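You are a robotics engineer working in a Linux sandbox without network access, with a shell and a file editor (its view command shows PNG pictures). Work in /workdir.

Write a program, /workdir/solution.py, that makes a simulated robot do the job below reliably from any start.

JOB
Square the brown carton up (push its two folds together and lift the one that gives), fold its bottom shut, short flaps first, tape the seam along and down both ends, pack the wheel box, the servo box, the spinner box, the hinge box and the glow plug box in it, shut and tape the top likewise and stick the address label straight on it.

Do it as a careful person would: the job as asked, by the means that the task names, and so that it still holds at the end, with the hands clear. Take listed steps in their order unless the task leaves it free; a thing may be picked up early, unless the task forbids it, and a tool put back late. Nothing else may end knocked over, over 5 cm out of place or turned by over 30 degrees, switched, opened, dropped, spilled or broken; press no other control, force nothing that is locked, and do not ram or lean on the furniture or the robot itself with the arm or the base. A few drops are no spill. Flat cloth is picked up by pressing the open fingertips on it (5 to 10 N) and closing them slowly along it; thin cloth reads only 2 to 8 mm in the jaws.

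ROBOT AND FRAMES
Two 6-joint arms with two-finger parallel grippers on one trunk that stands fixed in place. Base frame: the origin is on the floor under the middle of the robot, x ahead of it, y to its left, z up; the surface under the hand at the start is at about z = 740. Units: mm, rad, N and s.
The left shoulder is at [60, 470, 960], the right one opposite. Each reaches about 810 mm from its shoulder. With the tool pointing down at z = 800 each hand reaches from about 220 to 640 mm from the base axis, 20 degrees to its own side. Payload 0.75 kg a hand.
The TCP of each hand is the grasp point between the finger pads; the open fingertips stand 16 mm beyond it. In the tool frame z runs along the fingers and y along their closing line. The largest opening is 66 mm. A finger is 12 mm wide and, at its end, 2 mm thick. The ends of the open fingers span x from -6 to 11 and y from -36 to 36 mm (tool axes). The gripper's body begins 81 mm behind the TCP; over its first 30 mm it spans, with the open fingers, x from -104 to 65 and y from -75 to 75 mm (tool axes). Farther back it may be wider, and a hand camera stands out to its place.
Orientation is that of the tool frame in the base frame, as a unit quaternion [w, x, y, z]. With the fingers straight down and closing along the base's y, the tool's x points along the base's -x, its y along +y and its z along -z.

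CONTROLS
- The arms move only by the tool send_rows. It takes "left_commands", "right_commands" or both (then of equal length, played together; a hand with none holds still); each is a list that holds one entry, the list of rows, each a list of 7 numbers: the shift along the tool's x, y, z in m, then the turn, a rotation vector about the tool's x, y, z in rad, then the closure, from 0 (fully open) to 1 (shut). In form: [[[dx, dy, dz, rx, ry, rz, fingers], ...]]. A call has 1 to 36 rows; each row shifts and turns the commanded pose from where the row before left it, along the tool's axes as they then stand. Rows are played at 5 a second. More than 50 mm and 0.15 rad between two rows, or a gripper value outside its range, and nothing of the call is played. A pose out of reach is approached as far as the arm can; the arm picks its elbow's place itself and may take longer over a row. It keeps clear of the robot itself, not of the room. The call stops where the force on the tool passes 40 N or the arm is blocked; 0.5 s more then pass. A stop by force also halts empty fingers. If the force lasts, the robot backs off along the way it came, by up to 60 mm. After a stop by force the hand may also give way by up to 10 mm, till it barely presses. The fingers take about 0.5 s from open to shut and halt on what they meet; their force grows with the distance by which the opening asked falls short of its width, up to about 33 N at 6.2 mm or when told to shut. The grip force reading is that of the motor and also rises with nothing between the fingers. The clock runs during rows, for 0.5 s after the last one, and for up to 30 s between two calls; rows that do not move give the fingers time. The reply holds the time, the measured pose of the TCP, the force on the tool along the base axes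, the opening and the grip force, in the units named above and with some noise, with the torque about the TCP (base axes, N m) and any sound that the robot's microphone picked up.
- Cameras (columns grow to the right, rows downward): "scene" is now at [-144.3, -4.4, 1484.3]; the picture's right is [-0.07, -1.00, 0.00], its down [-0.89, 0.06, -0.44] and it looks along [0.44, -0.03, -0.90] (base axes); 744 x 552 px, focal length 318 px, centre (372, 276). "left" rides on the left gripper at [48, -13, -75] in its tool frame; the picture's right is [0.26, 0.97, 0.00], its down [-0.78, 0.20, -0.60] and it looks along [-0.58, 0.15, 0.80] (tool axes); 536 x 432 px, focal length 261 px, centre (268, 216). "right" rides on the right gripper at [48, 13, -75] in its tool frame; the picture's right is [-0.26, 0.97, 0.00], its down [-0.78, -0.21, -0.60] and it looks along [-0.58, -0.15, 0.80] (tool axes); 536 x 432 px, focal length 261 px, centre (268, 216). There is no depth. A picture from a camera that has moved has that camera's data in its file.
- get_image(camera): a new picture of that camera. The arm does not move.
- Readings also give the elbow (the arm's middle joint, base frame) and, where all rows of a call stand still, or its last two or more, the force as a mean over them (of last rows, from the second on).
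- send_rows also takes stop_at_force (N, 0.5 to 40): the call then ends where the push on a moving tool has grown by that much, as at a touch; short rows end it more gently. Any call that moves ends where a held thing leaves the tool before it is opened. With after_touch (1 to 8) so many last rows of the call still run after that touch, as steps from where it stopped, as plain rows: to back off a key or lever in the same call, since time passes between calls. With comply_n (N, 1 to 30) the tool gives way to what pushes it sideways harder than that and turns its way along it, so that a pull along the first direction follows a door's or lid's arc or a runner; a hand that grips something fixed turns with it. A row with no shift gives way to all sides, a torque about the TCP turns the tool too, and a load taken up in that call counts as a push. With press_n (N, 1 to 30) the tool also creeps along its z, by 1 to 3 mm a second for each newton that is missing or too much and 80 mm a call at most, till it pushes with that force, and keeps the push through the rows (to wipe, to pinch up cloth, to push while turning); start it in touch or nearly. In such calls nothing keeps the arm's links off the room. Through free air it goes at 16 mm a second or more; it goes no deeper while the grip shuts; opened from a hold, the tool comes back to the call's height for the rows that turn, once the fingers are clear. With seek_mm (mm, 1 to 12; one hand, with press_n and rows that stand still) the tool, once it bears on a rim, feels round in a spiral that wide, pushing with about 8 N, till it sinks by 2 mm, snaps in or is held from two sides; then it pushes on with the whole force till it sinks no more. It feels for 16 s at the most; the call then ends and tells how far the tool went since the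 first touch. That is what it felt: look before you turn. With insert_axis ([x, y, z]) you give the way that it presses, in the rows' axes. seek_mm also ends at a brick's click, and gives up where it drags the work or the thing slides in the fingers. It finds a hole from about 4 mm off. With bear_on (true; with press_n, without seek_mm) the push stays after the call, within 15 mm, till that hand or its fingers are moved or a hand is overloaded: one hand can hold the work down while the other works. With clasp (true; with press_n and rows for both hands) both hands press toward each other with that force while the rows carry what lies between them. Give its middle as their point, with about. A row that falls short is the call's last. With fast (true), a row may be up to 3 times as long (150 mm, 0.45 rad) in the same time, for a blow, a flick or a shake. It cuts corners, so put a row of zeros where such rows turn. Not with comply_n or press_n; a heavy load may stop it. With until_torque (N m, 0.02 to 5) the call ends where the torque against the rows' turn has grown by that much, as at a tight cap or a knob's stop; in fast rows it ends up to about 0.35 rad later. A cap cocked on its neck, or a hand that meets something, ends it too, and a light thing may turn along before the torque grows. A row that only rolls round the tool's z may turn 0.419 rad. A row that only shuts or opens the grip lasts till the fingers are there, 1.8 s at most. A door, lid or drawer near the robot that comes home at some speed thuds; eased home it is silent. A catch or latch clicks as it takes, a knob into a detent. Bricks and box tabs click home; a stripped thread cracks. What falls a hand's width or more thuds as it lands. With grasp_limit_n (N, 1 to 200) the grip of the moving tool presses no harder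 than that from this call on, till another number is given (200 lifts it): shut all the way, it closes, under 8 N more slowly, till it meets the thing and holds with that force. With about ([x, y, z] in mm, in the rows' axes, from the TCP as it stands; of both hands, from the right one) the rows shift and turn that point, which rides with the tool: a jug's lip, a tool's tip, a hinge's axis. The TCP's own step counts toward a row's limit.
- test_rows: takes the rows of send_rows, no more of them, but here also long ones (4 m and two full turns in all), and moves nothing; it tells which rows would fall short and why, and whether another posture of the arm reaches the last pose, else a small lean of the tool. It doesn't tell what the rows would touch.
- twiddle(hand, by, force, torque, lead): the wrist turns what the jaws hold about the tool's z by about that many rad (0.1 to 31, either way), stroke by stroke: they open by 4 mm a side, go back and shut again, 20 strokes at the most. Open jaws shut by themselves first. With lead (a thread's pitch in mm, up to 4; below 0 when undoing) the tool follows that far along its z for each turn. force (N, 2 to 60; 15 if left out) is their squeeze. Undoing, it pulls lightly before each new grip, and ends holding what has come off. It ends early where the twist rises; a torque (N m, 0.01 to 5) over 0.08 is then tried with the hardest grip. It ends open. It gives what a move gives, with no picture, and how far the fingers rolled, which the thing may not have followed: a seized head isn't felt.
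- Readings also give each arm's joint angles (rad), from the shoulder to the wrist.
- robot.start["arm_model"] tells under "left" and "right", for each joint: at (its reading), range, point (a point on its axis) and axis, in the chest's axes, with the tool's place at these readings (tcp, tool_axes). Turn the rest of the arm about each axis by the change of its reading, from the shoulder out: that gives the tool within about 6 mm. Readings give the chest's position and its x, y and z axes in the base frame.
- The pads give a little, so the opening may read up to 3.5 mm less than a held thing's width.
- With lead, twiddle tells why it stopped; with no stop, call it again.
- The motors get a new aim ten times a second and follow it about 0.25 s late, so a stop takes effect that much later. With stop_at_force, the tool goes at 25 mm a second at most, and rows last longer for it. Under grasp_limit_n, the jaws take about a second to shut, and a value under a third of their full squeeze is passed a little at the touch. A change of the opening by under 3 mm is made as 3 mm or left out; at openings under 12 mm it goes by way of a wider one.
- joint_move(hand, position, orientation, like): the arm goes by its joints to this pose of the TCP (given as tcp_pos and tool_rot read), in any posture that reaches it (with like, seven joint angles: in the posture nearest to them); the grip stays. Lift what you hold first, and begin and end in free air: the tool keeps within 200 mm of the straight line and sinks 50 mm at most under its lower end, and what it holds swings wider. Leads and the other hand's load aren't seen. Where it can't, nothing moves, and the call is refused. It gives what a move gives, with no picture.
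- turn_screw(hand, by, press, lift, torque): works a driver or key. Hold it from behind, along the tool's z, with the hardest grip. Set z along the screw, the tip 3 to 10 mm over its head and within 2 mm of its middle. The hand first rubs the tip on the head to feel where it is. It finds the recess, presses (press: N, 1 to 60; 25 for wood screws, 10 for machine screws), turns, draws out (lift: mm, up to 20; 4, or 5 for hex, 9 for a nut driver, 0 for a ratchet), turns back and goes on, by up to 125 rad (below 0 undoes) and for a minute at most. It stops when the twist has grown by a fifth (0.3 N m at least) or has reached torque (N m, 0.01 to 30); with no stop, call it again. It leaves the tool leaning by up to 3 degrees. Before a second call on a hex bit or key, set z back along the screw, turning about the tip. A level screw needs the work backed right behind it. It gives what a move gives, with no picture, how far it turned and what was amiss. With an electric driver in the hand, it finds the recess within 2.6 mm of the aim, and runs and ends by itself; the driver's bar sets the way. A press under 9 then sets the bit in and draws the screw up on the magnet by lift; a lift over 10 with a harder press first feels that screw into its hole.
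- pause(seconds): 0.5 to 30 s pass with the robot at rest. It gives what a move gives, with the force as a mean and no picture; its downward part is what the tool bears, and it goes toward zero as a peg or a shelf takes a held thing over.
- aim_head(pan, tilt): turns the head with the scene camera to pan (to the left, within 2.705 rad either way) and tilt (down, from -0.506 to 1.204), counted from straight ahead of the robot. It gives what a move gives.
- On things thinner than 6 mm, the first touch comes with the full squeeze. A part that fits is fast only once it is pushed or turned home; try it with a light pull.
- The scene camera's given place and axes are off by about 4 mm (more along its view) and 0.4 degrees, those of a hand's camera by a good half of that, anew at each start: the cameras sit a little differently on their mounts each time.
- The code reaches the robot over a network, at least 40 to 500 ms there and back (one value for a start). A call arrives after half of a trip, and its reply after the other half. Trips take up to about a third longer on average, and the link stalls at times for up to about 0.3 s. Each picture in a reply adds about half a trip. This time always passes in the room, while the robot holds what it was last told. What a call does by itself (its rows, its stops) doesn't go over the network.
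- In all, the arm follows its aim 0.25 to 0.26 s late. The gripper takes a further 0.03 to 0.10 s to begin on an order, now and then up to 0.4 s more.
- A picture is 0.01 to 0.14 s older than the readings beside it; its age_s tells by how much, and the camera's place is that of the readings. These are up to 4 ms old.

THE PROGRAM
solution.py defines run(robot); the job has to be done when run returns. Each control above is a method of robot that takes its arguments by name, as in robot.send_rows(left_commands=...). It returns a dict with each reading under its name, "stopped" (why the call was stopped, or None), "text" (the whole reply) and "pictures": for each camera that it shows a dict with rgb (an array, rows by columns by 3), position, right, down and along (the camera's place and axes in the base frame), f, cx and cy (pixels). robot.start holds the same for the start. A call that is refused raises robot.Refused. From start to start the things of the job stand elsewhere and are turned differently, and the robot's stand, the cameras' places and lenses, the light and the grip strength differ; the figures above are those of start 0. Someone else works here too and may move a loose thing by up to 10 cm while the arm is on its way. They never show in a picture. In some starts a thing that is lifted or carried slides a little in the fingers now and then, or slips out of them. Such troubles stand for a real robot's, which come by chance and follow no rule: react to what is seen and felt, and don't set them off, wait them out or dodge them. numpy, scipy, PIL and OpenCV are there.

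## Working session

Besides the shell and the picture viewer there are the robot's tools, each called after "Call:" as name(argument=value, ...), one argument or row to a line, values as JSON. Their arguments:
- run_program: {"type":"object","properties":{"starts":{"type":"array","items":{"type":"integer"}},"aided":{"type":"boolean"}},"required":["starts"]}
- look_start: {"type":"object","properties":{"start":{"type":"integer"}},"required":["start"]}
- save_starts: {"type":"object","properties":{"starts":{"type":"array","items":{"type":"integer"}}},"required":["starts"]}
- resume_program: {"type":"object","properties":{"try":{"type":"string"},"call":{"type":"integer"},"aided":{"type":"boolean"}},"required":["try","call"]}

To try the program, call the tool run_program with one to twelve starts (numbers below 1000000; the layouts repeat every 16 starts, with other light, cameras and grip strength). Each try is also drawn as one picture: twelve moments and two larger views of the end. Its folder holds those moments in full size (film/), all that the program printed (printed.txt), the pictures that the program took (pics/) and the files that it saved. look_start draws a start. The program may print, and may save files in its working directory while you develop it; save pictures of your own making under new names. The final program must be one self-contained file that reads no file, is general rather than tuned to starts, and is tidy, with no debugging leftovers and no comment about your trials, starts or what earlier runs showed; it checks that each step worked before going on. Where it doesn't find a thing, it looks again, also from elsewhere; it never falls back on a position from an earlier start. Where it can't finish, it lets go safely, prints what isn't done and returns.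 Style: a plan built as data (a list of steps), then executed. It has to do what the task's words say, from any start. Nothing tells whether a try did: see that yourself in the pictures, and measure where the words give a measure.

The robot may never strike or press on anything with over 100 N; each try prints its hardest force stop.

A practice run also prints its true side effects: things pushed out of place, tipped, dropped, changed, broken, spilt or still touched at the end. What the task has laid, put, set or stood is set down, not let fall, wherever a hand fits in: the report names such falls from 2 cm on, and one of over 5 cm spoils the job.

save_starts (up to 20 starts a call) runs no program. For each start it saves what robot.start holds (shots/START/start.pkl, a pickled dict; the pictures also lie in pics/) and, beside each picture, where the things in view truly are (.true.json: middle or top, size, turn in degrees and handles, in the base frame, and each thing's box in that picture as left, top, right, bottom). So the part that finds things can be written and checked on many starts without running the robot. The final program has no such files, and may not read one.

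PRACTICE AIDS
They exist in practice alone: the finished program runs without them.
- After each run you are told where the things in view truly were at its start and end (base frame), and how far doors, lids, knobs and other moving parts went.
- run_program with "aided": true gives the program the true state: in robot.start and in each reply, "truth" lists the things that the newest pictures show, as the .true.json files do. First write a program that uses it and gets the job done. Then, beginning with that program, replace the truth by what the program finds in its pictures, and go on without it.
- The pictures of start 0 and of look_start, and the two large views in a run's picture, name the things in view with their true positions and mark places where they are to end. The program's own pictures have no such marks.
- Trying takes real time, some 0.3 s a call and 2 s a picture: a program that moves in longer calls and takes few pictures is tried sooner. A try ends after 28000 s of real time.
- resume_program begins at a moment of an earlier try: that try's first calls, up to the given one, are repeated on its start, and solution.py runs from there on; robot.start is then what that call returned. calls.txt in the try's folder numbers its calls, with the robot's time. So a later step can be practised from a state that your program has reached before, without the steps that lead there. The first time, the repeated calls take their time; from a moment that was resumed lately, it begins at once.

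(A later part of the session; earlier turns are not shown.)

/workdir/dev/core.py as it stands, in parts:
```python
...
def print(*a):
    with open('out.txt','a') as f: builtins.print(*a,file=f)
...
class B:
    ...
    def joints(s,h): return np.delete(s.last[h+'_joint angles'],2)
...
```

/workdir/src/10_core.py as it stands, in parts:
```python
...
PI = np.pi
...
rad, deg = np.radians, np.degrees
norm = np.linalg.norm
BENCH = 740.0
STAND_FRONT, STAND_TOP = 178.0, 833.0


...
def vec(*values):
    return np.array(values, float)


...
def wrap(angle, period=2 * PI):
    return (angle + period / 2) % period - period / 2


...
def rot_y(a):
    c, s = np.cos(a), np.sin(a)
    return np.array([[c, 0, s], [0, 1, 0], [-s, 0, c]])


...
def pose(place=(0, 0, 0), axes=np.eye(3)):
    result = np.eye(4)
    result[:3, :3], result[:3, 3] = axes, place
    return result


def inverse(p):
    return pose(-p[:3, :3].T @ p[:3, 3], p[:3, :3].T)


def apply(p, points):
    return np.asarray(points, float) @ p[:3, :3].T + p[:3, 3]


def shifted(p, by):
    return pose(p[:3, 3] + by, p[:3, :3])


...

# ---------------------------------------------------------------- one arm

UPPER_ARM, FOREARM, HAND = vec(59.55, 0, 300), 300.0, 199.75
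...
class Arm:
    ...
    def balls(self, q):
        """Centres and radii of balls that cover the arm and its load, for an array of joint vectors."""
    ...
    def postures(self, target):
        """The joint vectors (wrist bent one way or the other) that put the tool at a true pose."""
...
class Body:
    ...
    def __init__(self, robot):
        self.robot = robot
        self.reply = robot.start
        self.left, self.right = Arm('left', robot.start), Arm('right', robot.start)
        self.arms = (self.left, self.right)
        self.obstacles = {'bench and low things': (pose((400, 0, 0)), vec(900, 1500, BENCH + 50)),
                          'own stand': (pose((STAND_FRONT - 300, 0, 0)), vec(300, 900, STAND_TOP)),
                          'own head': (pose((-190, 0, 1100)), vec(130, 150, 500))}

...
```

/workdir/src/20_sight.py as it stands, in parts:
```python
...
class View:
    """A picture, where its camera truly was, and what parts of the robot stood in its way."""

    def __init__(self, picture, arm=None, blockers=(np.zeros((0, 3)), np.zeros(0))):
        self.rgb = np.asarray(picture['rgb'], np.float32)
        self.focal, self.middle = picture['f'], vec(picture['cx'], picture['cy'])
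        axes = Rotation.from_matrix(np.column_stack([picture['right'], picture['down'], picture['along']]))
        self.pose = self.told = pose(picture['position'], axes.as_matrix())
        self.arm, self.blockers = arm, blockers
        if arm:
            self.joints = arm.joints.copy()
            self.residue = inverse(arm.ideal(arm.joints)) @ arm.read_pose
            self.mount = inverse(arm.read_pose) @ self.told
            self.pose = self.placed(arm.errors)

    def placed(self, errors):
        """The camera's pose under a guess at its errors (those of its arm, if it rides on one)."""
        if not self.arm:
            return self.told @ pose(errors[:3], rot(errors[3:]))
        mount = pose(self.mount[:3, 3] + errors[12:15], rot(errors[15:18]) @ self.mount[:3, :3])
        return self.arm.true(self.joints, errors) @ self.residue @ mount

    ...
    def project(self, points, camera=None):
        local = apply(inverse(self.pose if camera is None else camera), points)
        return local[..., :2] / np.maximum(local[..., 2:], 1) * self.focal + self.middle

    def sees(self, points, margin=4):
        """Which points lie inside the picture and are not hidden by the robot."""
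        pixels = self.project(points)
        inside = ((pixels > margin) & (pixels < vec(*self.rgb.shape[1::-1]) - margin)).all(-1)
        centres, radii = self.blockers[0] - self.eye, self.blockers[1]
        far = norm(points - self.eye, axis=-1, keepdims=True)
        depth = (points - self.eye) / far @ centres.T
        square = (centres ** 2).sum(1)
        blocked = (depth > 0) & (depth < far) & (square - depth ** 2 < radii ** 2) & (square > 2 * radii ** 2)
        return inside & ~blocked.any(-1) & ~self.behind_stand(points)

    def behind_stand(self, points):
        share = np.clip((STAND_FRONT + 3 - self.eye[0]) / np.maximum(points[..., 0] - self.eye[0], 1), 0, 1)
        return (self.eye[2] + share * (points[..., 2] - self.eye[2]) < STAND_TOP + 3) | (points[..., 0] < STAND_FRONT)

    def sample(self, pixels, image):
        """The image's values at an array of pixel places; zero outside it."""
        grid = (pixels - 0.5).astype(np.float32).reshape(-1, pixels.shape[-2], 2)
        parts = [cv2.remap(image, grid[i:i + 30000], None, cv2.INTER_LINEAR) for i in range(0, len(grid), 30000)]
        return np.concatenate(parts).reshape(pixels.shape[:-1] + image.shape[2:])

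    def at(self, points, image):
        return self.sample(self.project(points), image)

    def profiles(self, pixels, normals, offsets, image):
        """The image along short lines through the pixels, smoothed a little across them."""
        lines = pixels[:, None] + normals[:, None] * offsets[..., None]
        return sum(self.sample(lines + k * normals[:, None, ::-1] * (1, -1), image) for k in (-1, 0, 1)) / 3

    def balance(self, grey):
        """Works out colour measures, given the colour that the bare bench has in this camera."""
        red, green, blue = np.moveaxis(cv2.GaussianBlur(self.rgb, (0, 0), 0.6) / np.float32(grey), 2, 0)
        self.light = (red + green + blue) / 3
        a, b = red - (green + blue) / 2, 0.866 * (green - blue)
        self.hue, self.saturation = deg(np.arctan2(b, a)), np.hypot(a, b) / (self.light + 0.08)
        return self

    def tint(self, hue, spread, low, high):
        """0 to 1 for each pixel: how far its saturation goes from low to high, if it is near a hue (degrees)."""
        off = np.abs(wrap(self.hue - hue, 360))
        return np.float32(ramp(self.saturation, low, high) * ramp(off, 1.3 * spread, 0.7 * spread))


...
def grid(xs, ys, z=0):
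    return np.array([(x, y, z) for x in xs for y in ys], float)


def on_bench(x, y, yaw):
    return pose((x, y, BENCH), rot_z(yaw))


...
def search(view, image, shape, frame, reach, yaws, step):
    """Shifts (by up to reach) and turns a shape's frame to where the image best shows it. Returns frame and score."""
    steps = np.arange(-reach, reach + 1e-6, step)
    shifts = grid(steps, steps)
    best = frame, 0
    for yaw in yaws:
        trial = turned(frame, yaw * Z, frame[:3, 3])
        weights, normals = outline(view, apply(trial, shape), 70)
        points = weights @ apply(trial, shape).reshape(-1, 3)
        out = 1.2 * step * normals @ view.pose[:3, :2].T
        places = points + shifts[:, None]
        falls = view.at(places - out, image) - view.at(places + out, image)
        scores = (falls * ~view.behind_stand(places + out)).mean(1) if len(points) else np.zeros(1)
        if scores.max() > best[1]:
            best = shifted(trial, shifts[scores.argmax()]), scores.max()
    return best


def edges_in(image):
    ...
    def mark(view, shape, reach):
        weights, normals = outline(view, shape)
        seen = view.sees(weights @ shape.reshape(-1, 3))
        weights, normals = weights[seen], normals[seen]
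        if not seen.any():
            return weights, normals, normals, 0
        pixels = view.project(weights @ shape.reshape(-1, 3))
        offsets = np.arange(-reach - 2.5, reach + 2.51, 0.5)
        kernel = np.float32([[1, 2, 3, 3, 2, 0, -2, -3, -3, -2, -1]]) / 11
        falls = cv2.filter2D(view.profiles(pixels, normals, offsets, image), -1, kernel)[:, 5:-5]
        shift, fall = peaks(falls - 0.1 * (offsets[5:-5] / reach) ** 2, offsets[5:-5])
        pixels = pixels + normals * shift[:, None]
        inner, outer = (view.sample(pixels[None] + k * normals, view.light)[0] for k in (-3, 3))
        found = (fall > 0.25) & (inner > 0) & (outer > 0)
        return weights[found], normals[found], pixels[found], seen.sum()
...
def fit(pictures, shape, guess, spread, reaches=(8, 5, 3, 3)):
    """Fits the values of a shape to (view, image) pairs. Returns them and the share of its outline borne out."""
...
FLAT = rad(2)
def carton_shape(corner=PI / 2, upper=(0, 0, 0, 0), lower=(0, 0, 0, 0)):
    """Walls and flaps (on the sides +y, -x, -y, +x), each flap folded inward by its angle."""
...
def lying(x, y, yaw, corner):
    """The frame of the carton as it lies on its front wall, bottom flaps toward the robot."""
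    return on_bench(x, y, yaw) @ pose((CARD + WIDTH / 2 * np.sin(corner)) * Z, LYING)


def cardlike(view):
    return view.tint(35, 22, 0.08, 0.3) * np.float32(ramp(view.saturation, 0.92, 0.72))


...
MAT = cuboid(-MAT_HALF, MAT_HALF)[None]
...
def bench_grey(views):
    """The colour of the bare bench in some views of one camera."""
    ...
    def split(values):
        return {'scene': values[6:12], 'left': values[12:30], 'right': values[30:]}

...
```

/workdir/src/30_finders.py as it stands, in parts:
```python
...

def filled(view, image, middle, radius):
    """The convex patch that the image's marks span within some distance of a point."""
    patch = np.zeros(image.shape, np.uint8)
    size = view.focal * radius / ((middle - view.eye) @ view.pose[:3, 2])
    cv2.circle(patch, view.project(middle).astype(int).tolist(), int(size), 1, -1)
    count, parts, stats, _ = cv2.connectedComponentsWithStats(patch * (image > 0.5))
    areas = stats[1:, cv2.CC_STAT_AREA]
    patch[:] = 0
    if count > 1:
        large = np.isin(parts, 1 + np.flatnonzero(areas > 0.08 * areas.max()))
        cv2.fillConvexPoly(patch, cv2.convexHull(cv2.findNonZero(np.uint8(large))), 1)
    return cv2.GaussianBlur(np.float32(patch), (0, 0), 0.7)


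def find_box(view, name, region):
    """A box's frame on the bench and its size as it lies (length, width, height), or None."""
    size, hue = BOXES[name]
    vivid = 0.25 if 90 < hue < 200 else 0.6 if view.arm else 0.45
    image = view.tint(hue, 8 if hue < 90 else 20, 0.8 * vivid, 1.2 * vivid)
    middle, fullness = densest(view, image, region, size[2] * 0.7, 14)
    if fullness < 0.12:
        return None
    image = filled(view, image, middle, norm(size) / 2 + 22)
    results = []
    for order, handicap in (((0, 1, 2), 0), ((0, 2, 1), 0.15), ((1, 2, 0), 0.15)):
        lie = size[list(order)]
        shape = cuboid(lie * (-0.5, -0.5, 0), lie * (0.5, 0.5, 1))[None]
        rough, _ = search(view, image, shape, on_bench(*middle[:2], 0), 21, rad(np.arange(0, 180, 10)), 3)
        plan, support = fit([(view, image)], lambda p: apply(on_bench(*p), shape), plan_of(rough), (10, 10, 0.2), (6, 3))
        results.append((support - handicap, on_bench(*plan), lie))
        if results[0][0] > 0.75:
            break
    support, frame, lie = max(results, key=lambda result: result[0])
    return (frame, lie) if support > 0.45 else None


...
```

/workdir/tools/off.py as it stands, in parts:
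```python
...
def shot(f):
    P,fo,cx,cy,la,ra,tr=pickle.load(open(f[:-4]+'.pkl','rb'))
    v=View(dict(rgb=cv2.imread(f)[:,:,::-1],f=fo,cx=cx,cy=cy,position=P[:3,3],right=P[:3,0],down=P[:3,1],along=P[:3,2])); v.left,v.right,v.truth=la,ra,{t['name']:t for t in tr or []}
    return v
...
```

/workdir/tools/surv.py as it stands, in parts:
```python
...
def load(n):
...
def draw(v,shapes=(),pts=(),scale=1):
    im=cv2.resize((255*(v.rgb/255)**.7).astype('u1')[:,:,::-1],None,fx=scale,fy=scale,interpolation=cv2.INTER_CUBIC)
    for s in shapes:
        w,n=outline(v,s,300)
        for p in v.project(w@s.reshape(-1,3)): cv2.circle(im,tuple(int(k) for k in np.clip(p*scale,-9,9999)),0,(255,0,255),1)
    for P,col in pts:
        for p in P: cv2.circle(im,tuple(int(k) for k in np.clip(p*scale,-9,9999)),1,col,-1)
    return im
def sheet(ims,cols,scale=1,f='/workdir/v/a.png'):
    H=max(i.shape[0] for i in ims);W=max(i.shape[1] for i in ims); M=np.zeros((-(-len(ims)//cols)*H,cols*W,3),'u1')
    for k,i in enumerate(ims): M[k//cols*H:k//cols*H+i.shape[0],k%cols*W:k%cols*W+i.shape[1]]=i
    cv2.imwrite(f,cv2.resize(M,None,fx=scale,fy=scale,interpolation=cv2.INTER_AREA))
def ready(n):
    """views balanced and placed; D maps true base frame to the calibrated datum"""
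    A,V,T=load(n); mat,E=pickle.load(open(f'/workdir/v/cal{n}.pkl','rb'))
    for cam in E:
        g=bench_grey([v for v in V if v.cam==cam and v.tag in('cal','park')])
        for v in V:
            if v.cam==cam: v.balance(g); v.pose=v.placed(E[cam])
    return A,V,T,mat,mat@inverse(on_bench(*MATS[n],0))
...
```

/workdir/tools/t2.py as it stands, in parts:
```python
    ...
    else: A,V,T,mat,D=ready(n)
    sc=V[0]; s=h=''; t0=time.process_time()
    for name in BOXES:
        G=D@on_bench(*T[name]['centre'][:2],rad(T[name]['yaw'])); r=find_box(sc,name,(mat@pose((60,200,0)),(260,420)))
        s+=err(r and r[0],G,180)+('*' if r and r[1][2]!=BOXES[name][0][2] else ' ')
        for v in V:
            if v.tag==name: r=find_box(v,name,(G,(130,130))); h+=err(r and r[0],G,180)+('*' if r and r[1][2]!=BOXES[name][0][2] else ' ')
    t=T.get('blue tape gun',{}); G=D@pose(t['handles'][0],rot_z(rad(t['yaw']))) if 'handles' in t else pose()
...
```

View /workdir/v/a.png

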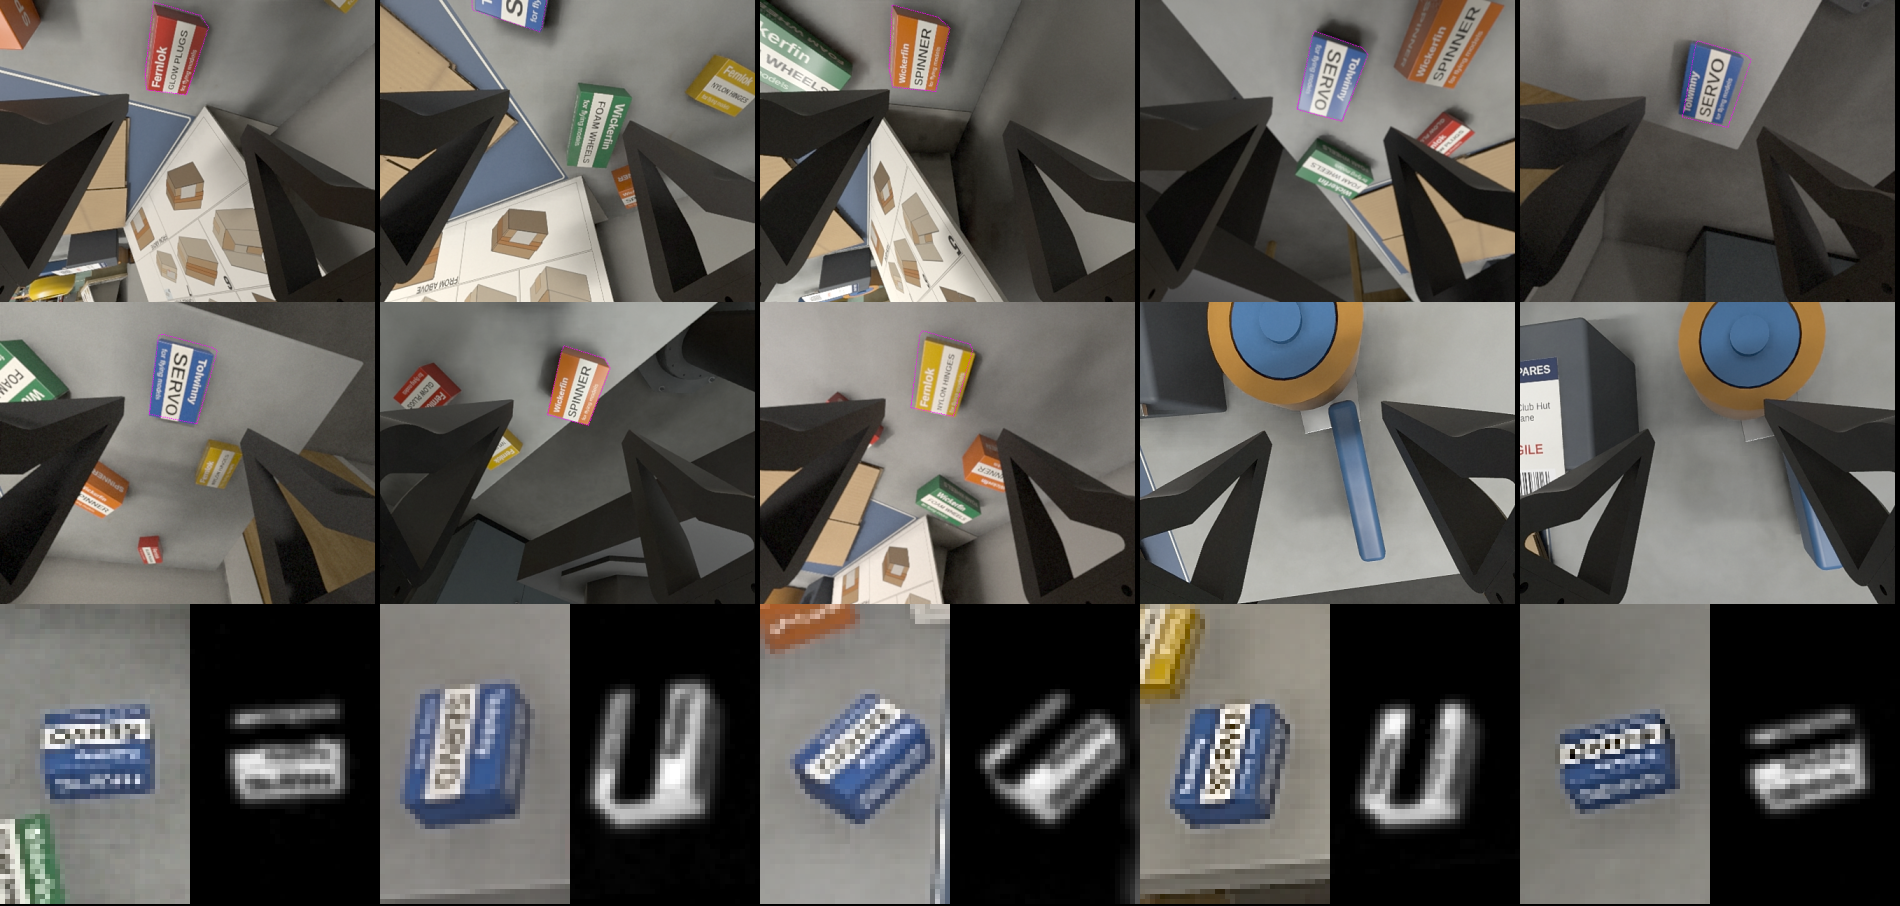

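```bash
cd /workdir
python3 - <<'E'
s=open('/workdir/src/20_sight.py').read()
s=s.replace('''    """A picture, where its camera truly was, and what parts of the robot stood in its way."""

    def __init__(self, picture, arm=None, blockers=(np.zeros((0, 3)), np.zeros(0))):''','''    """A picture, where its camera truly was, and what stood in its way: balls (centres, radii) and boxes."""

    def __init__(self, picture, arm=None, balls=(np.zeros((0, 3)), np.zeros(0)), screens=(STAND,)):''')
s=s.replace("        self.arm, self.blockers = arm, blockers\n","        self.arm, self.balls, self.screens = arm, balls, screens\n        self.doubtful = np.zeros(self.rgb.shape[:2], np.float32)\n")
a=s.index('    def sees('); b=s.index('    def sample(')
s=s[:a]+'''    def sees(self, points, margin=4):
        """Which points lie inside the picture and are not hidden."""
        pixels = self.project(points)
        inside = ((pixels > margin) & (pixels < vec(*self.rgb.shape[1::-1]) - margin)).all(-1)
        centres, radii = self.balls[0] - self.eye, self.balls[1]
        far = norm(points - self.eye, axis=-1, keepdims=True)
        depth = (points - self.eye) / far @ centres.T
        square = (centres ** 2).sum(1)
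        blocked = (depth > 0) & (depth < far) & (square - depth ** 2 < radii ** 2) & (square > 2 * radii ** 2)
        return inside & ~blocked.any(-1) & ~self.screened(points) & (self.sample(pixels, self.doubtful) < 0.5)

    def screened(self, points):
        hidden = np.zeros(points.shape[:-1], bool)
        for frame, half in self.screens:
            eye = apply(inverse(frame), self.eye)
            rays = apply(inverse(frame), points) - eye + 1e-9
            low, high = (-half - 3 - eye) / rays, (half + 3 - eye) / rays
            enter, leave = np.minimum(low, high).max(-1), np.maximum(low, high).min(-1)
            hidden |= (enter < leave) & (enter > 0) & (enter < 1)
        return hidden

'''+s[b:]
s=s.replace("view.behind_stand(places + out)","view.screened(places + out)")
s=s.replace('''    def profiles(self''','''    def covered_by(self, solids, margin=0):
        """1 for the pixels on which convex solids fall, or within some pixels of them."""
        mask = np.zeros(self.rgb.shape[:2], np.uint8)
        for pixels in np.clip(self.project(solids), -5000, 5000):
            cv2.fillConvexPoly(mask, cv2.convexHull(np.int32(pixels)), 1)
        return cv2.dilate(mask, np.ones((2 * margin + 1,) * 2, np.uint8))

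    def profiles(self''')
s=s.replace('''        grid = (pixels - 0.5).astype(np.float32).reshape(-1, pixels.shape[-2], 2)
        parts = [cv2.remap(image, grid[i:i + 30000], None, cv2.INTER_LINEAR) for i in range(0, len(grid), 30000)]
        return np.concatenate(parts).reshape(pixels.shape[:-1] + image.shape[2:])
''','''        places = np.float32(np.clip(pixels - 0.5, -9, 9999)).reshape(1, -1, 2)
        parts = [cv2.remap(image, places[:, i:i + 30000], None, cv2.INTER_LINEAR)[0]
                 for i in range(0, places.shape[1], 30000)]
        return np.concatenate(parts or [image[0, :0]]).reshape(pixels.shape[:-1] + image.shape[2:])
''').replace("view.sample(pixels[None] + k * normals, view.light)[0]","view.sample(pixels + k * normals, view.light)")
open('/workdir/src/20_sight.py','w').write(s)
s=open('/workdir/src/10_core.py').read()
s=s.replace('STAND_FRONT, STAND_TOP = 178.0, 833.0\n','').replace("(pose((STAND_FRONT - 300, 0, 0)), vec(300, 900, STAND_TOP))","STAND")
s=s.replace('''# ---------------------------------------------------------------- one arm
''','''def block(low, high, frame=np.eye(4)):
    """A box as its frame and half sizes, from two opposite corners in some frame."""
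    return frame @ pose((vec(*high) + low) / 2), (vec(*high) - low) / 2


# ---------------------------------------------------------------- one arm

STAND = block((-420, -900, 0), (178, 900, 833))''')
open('/workdir/src/10_core.py','w').write(s)
s=open('/workdir/src/30_finders.py').read()
s=s.replace("def find_box(view, name, region):","def find_box(view, name, region, mat):")
s=s.replace('''    vivid = 0.25 if 90 < hue < 200 else 0.6 if view.arm else 0.45
    image = view.tint(hue, 8 if hue < 90 else 20, 0.8 * vivid, 1.2 * vivid)
''','''    image = view.tint(hue, 8, 0.28, 0.42) if hue < 90 else view.tint(hue, 20, 0.18, 0.3)
    if hue > 200:
        on_mat = (view.covered_by(apply(mat, MAT * 1.04), 4) > 0) & (image > 0.5)
        if on_mat.any():
            image[on_mat & (view.saturation < 1.45 * min(np.median(view.saturation[on_mat]), 0.45))] = 0
''')
open('/workdir/src/30_finders.py','w').write(s)
s=open('/workdir/tools/t2.py').read()
s=s.replace("(260,420)))","(260,420)),mat)").replace("(130,130)))","(130,130)),mat)").replace("sc=V[0];","sc=V[0]; [setattr(v,'screens',(STAND,block((0,-210,0),(20,210,320),mat@pose((145,20,0),rot_y(.42))))) for v in V];")
open('/workdir/tools/t2.py','w').write(s)
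E
cd tools && OMP_NUM_THREADS=1 python3 t2.py | cut -c1-62; for r in 036 037 040 041 047 053 054 056; do echo $r $(ls ../runs/${r}_start2/s*_s.png | wc -l); done
```

```text
 0   2 -1 -1|  -0  0 -0|  -0 -1  0|   1 -1 -2|   0  1 -1|  G  
    -0  0 -0|   0  1  0|  -1  1  0|  -1 -0  0|  -0 -1  0|  G  
 1  -2  2 -0|   3  3 -1|   1  3  1|   2  3  1|  -3  1  1|  G -
     0 -1 -0|  -0  1 -0|  10  1  0|   1 -0  0|   0 -0 -0|  G  
 2  -0  0  1|   1 -2  1|   4  9-24|   1 -3  0|   1  1 -1|  G  
    -0  0 -0|  -0 -1 -0|  13 -1 -0|  -0 -0 -0|  -1 -1 -0|  G  
 3   2  2 -1|   1  3 -1|   2 12-24|   2  1  2|   2  3  6|  G  
     1  0 -0|   0 -1 -1|  11 -1  0|   1 -0 -0|   2 -0  0|  G  
 4   4 -3 -2|   1 -2 -1|   0  3  1|  -0  4 -1|  -1  1  3|  G  
    -0 -1 -0|  -1 -1  0|  13 -0  0|   0  0 -0|   0 -1 -0|  G  
 5  -3 -6 -1|   5 -4 -1|  -7  8 -3|   6 -5 -2|   1 -4  3|  G 1
    1.0s
 6   2 -2 -2|   2  0  1|   1  1 -3|  -1  0 -1|  -1  0 -0|  G  
    0.9s
 8   0 -1  3|   0 -0  0|   1  1  2|  -0 -1  0|   1 -1 -3|  G  
     0  0 -1|  -0  0  0|  16  1 -0|   NONE    -0 -1  0|  G  1 
 9  -3 -3 -1|   2  0 -1|   1  2  0|   2  3  1|   3 -3  2|  G  
    -3  1 -0|   1 -3  0|  13  2 -1|   3 -1  0|   0 -3 -1|  G  
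10   1  0 -0|  -1  0 -1|   2  1  1|   1  0  0|  -1  0  1|  G  
     0 -0 -1|   0 -1  1|  -0 -0 -1|   1 -0  0|   2 -1  0|* G  
12  -2  0 -1|  -0  2 -1|  -0  0  1|   2 -0 -1|  -2  1  2|  G  
    -2  2 -2|   2  1 -0|  13  2 -0|  -2 -3  0|  -2  3 -0|  G -
14  -1 -2  1|   2  1 -0|  -0  2  3|  -1  2 -0|  -0 -0 -1|  G -
    -1 -4 -0|   3  0  0|  26 -1 -1|  -1  5 -0|  -3  2 -0|  G -
15   1  1 -1|   0  2 -3|  -3  2 -0|   0  1 -1|  -1 -1 -2|  G  
    -0 -1 -0|  -0 -0 -1|  14 -0  1|  -0  1 -0|  -0  1 -1|  L  
036 6
037 9
040 4
041 7
047 5
053 9
054 7
056 7
```

```bash
cd /workdir && python3 - <<'E'
s=open('/workdir/src/30_finders.py').read()
a=s.index('def filled'); b=s.index('def find_box')
s=s[:a]+'''def filled(view, image, middle, radius):
    """The convex patch that the image's marks span within some distance of a point, and its middle at that height."""
    patch = np.zeros(image.shape, np.uint8)
    size = view.focal * radius / ((middle - view.eye) @ view.pose[:3, 2])
    cv2.circle(patch, view.project(middle).astype(int).tolist(), int(size), 1, -1)
    _, parts, stats, _ = cv2.connectedComponentsWithStats(patch * (image > 0.5))
    areas = stats[1:, cv2.CC_STAT_AREA]
    patch[:] = 0
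    if len(areas):
        large = np.isin(parts, 1 + np.flatnonzero(areas > 0.1 * areas.max()))
        cv2.fillConvexPoly(patch, cv2.convexHull(cv2.findNonZero(np.uint8(large))), 1)
        middle = view.onto(np.argwhere(patch).mean(0)[::-1] + 0.5, middle[2])
    return cv2.GaussianBlur(np.float32(patch), (0, 0), 0.7), middle


'''+s[b:]
s=s.replace('''    image = filled(view, image, middle, norm(size) / 2 + 22)
''','''    middle = filled(view, image, middle, 0.8 * norm(size))[1]
    image, middle = filled(view, image, middle, 0.5 * norm(size) + 18)
''')
open('/workdir/src/30_finders.py','w').write(s)
s=open('/workdir/src/20_sight.py').read()
s=s.replace('''    def sees(self''','''    def onto(self, pixel, height):
        """The point at some height that shows in a pixel."""
        ray = self.pose[:3, :3] @ np.r_[(pixel - self.middle) / self.focal, 1]
        return self.eye + ray * (height - self.eye[2]) / ray[2]

    def sees(self''')
open('/workdir/src/20_sight.py','w').write(s)
E
cd tools && OMP_NUM_THREADS=1 python3 t2.py | cut -c1-58 | paste - -
cat > /workdir/tools/t3.py <<'E'
from surv import *
import time
A,V,T,mat,D=ready(2); E=pickle.load(open('/workdir/v/cal2.pkl','rb'))[1]; bg=V[0]; grey=bench_grey([bg]); c=T['brown carton']
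LEAF=block((0,-210,0),(20,210,320),mat@pose((145,20,0),rot_y(.42)))
doubt=np.float32(cv2.dilate(np.uint8(cardlike(bg)>.3)*(1-bg.covered_by(apply(D@lying(420,-85,0,FLAT),carton_shape(FLAT)),4)),np.ones((7,7),'u1')))
def get(f):
    v=shot(f); B=[]
    for a,P in((A['left'],v.left),(A['right'],v.right)):
        q=min([wrap(q) for q in a.postures(P)],key=lambda q:abs(q[3])); a.width=30; B.append(a.balls(q))
    v.balls=(np.vstack([b[0] for b in B]),np.concatenate([b[1] for b in B])); v.pose=v.placed(E['scene']); v.doubtful=doubt; return v.balance(grey)
if __name__=='__main__':
  ims=[]
  for f,kind,x0 in [('036_start2/s06','ly',(422,-86,0,86,0,0,0,0)),('037_start2/s01','st',(400,-100,90,84,0,0,0,0)),('037_start2/s09','st',(400,-100,90,84,0,52,0,52)),('040_start2/s04','st',(400,-100,95,88,0,98,0,98)),('041_start2/s07','st',(385,-100,135,88,45,95,45,95)),('047_start2/s05','st',(385,-100,135,90,90,90,90,90)),('053_start2/s09','up',(380,-10,65,90,0,0,0,0)),('054_start2/s05','up',(385,-10,61,90,-50,0,-50,0)),('056_start2/s07','up',(355,15,70,90,-50,0,-50,0))]:
    v=get(f'/workdir/runs/{f}_s.png'); t0=time.process_time()
    def shape(p):
        F=lying(*p[:4]) if kind=='ly' else shifted(on_bench(*p[:3]),(126 if kind=='st' else 52)*Z)
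        return apply(F,carton_shape(p[3],p[4:],[PI/2*(kind=='up')]*4))
    g=np.r_[x0[:2],rad(x0[2:])]+np.r_[8,-8,.08,-.05,.1,-.1,.1,.1]
    p,sup=fit([(v,cardlike(v))],shape,g,[15,15,.15,.1]+[.25]*4,(10,6,4,3))
    t=v.truth.get('brown carton'); i=v.truth.get('brown carton inside')
    print(f,apply(inverse(D),(*p[:2],740))[:2].round(),deg(p[2:]).round(),'%.2f %.1fs'%(sup,time.process_time()-t0),'|',t and (t['centre'],t['yaw']),i and (i['top'],i['yaw']),' '.join(''.join(w[0] for w in n.split()[2:])+'='+str(int(t['now'])) for n,t in sorted(v.truth.items()) if 'now' in t and 'brown' in n))
    ims.append(draw(v,[shape(p)],scale=2)[320:720,560:960])
  sheet(ims,5)
E
python3 t3.py
```

```text
 0   2 -0 -1|  -0  0 -0|  -0 -1  0|   1 -1 -2|   0  1 -1| 	    -0 -2  1|   0  1  0|  -1  1  0|  -1 -0 -0|  -0 -1  0| 
 1  -2  2 -0|   3  3 -1|   1  3  1|   2  3  1|  -3  1  1| 	     0 -1 -0|  -0  1 -0|  -0  1  0|   1 -0  0|   0 -0 -0| 
 2  -0  0  1|   1 -2  1|   1 -1 -2|   1 -3  0|   1  1 -1| 	    -0  0 -0|  -0 -1 -0|   1 -1 -0|  -0 -0 -0|  -1 -1 -0| 
 3   2  2 -1|   1  3 -1|   1  3 -2|   2  1  2|   2  3  6| 	     1  0 -0|   0 -1 -1|  -0 -1 -0|   1 -0 -0|   2 -0  0| 
 4   4 -3 -2|   1 -2 -1|   1  3  2|  -0  4 -1|  -1  1  3| 	    -0 -1 -0|  -1 -1  0|  -0 -0  0|   0  0 -0|   0 -1 -0| 
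 5  -3 -5 -1|   5 -4 -1|  -7  8 -3|   6 -5 -2|   1 -4  3| 	    1.1s
 6   2 -2 -2|   2  0  1|  -2  1 -1|  -1  0 -1|  -1  1  0| 	    0.9s
 8   0 -1  3|   0 -0  0|   1  1  1|  -0 -1  0|   1 -1 -3| 	     0  0 -1|  -0  0 -0|   0  1 -0|   NONE    -0 -1  0|  G
 9  -3 -3 -1|   3  0 -1|   1  3 -1|   2  3  1|   3 -3  2| 	    -3  1 -0|   1 -3  0|   2  2 -0|   3 -1  0|   0 -3 -1| 
10   1  1  2|  -1  0 -1|   1  1  1|   0  0  0|  -1  0  1| 	     0 -0 -1|   0 -1  1|  -0 -0 -1|   2 -0  1|   2 -1  0|*
12  -2  0 -1|  -0  2 -1|  -1  0  1|   2 -0 -1|  -2  1  2| 	    -2  2 -2|   2  1 -0|  -1  2  0|   0 -3 -0|  -2  3 -0| 
14  -1 -2  1|   2  1 -0|   1  2  2|  -1  3 -0|  -0 -0 -1| 	    -3 -4 -1|   3  0  0|   1 -1  0|  -1  5 -0|  -3  2 -0| 
15   1  1 -1|   0  2 -3|   1  1 -1|   0  1 -1|  -1 -1 -2| 	    -0 -1 -0|  -0 -0 -1|   0 -0  1|  -0  1 -0|  -0  1 -1| Traceback (most recent call last):
  File "/workdir/tools/t3.py", line 14, in <module>
    v=get(f'/workdir/runs/{f}_s.png'); t0=time.process_time()
  File "/workdir/tools/t3.py", line 7, in get
    v=shot(f); B=[]
  File "/workdir/tools/off.py", line 11, in shot
    P,fo,cx,cy,la,ra,tr=pickle.load(open(f[:-4]+'.pkl','rb'))
                                    ~~~~^^^^^^^^^^^^^^^^^^^^
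FileNotFoundError: [Errno 2] No such file or directory: '/workdir/runs/036_start2/s06_s.pkl'
```

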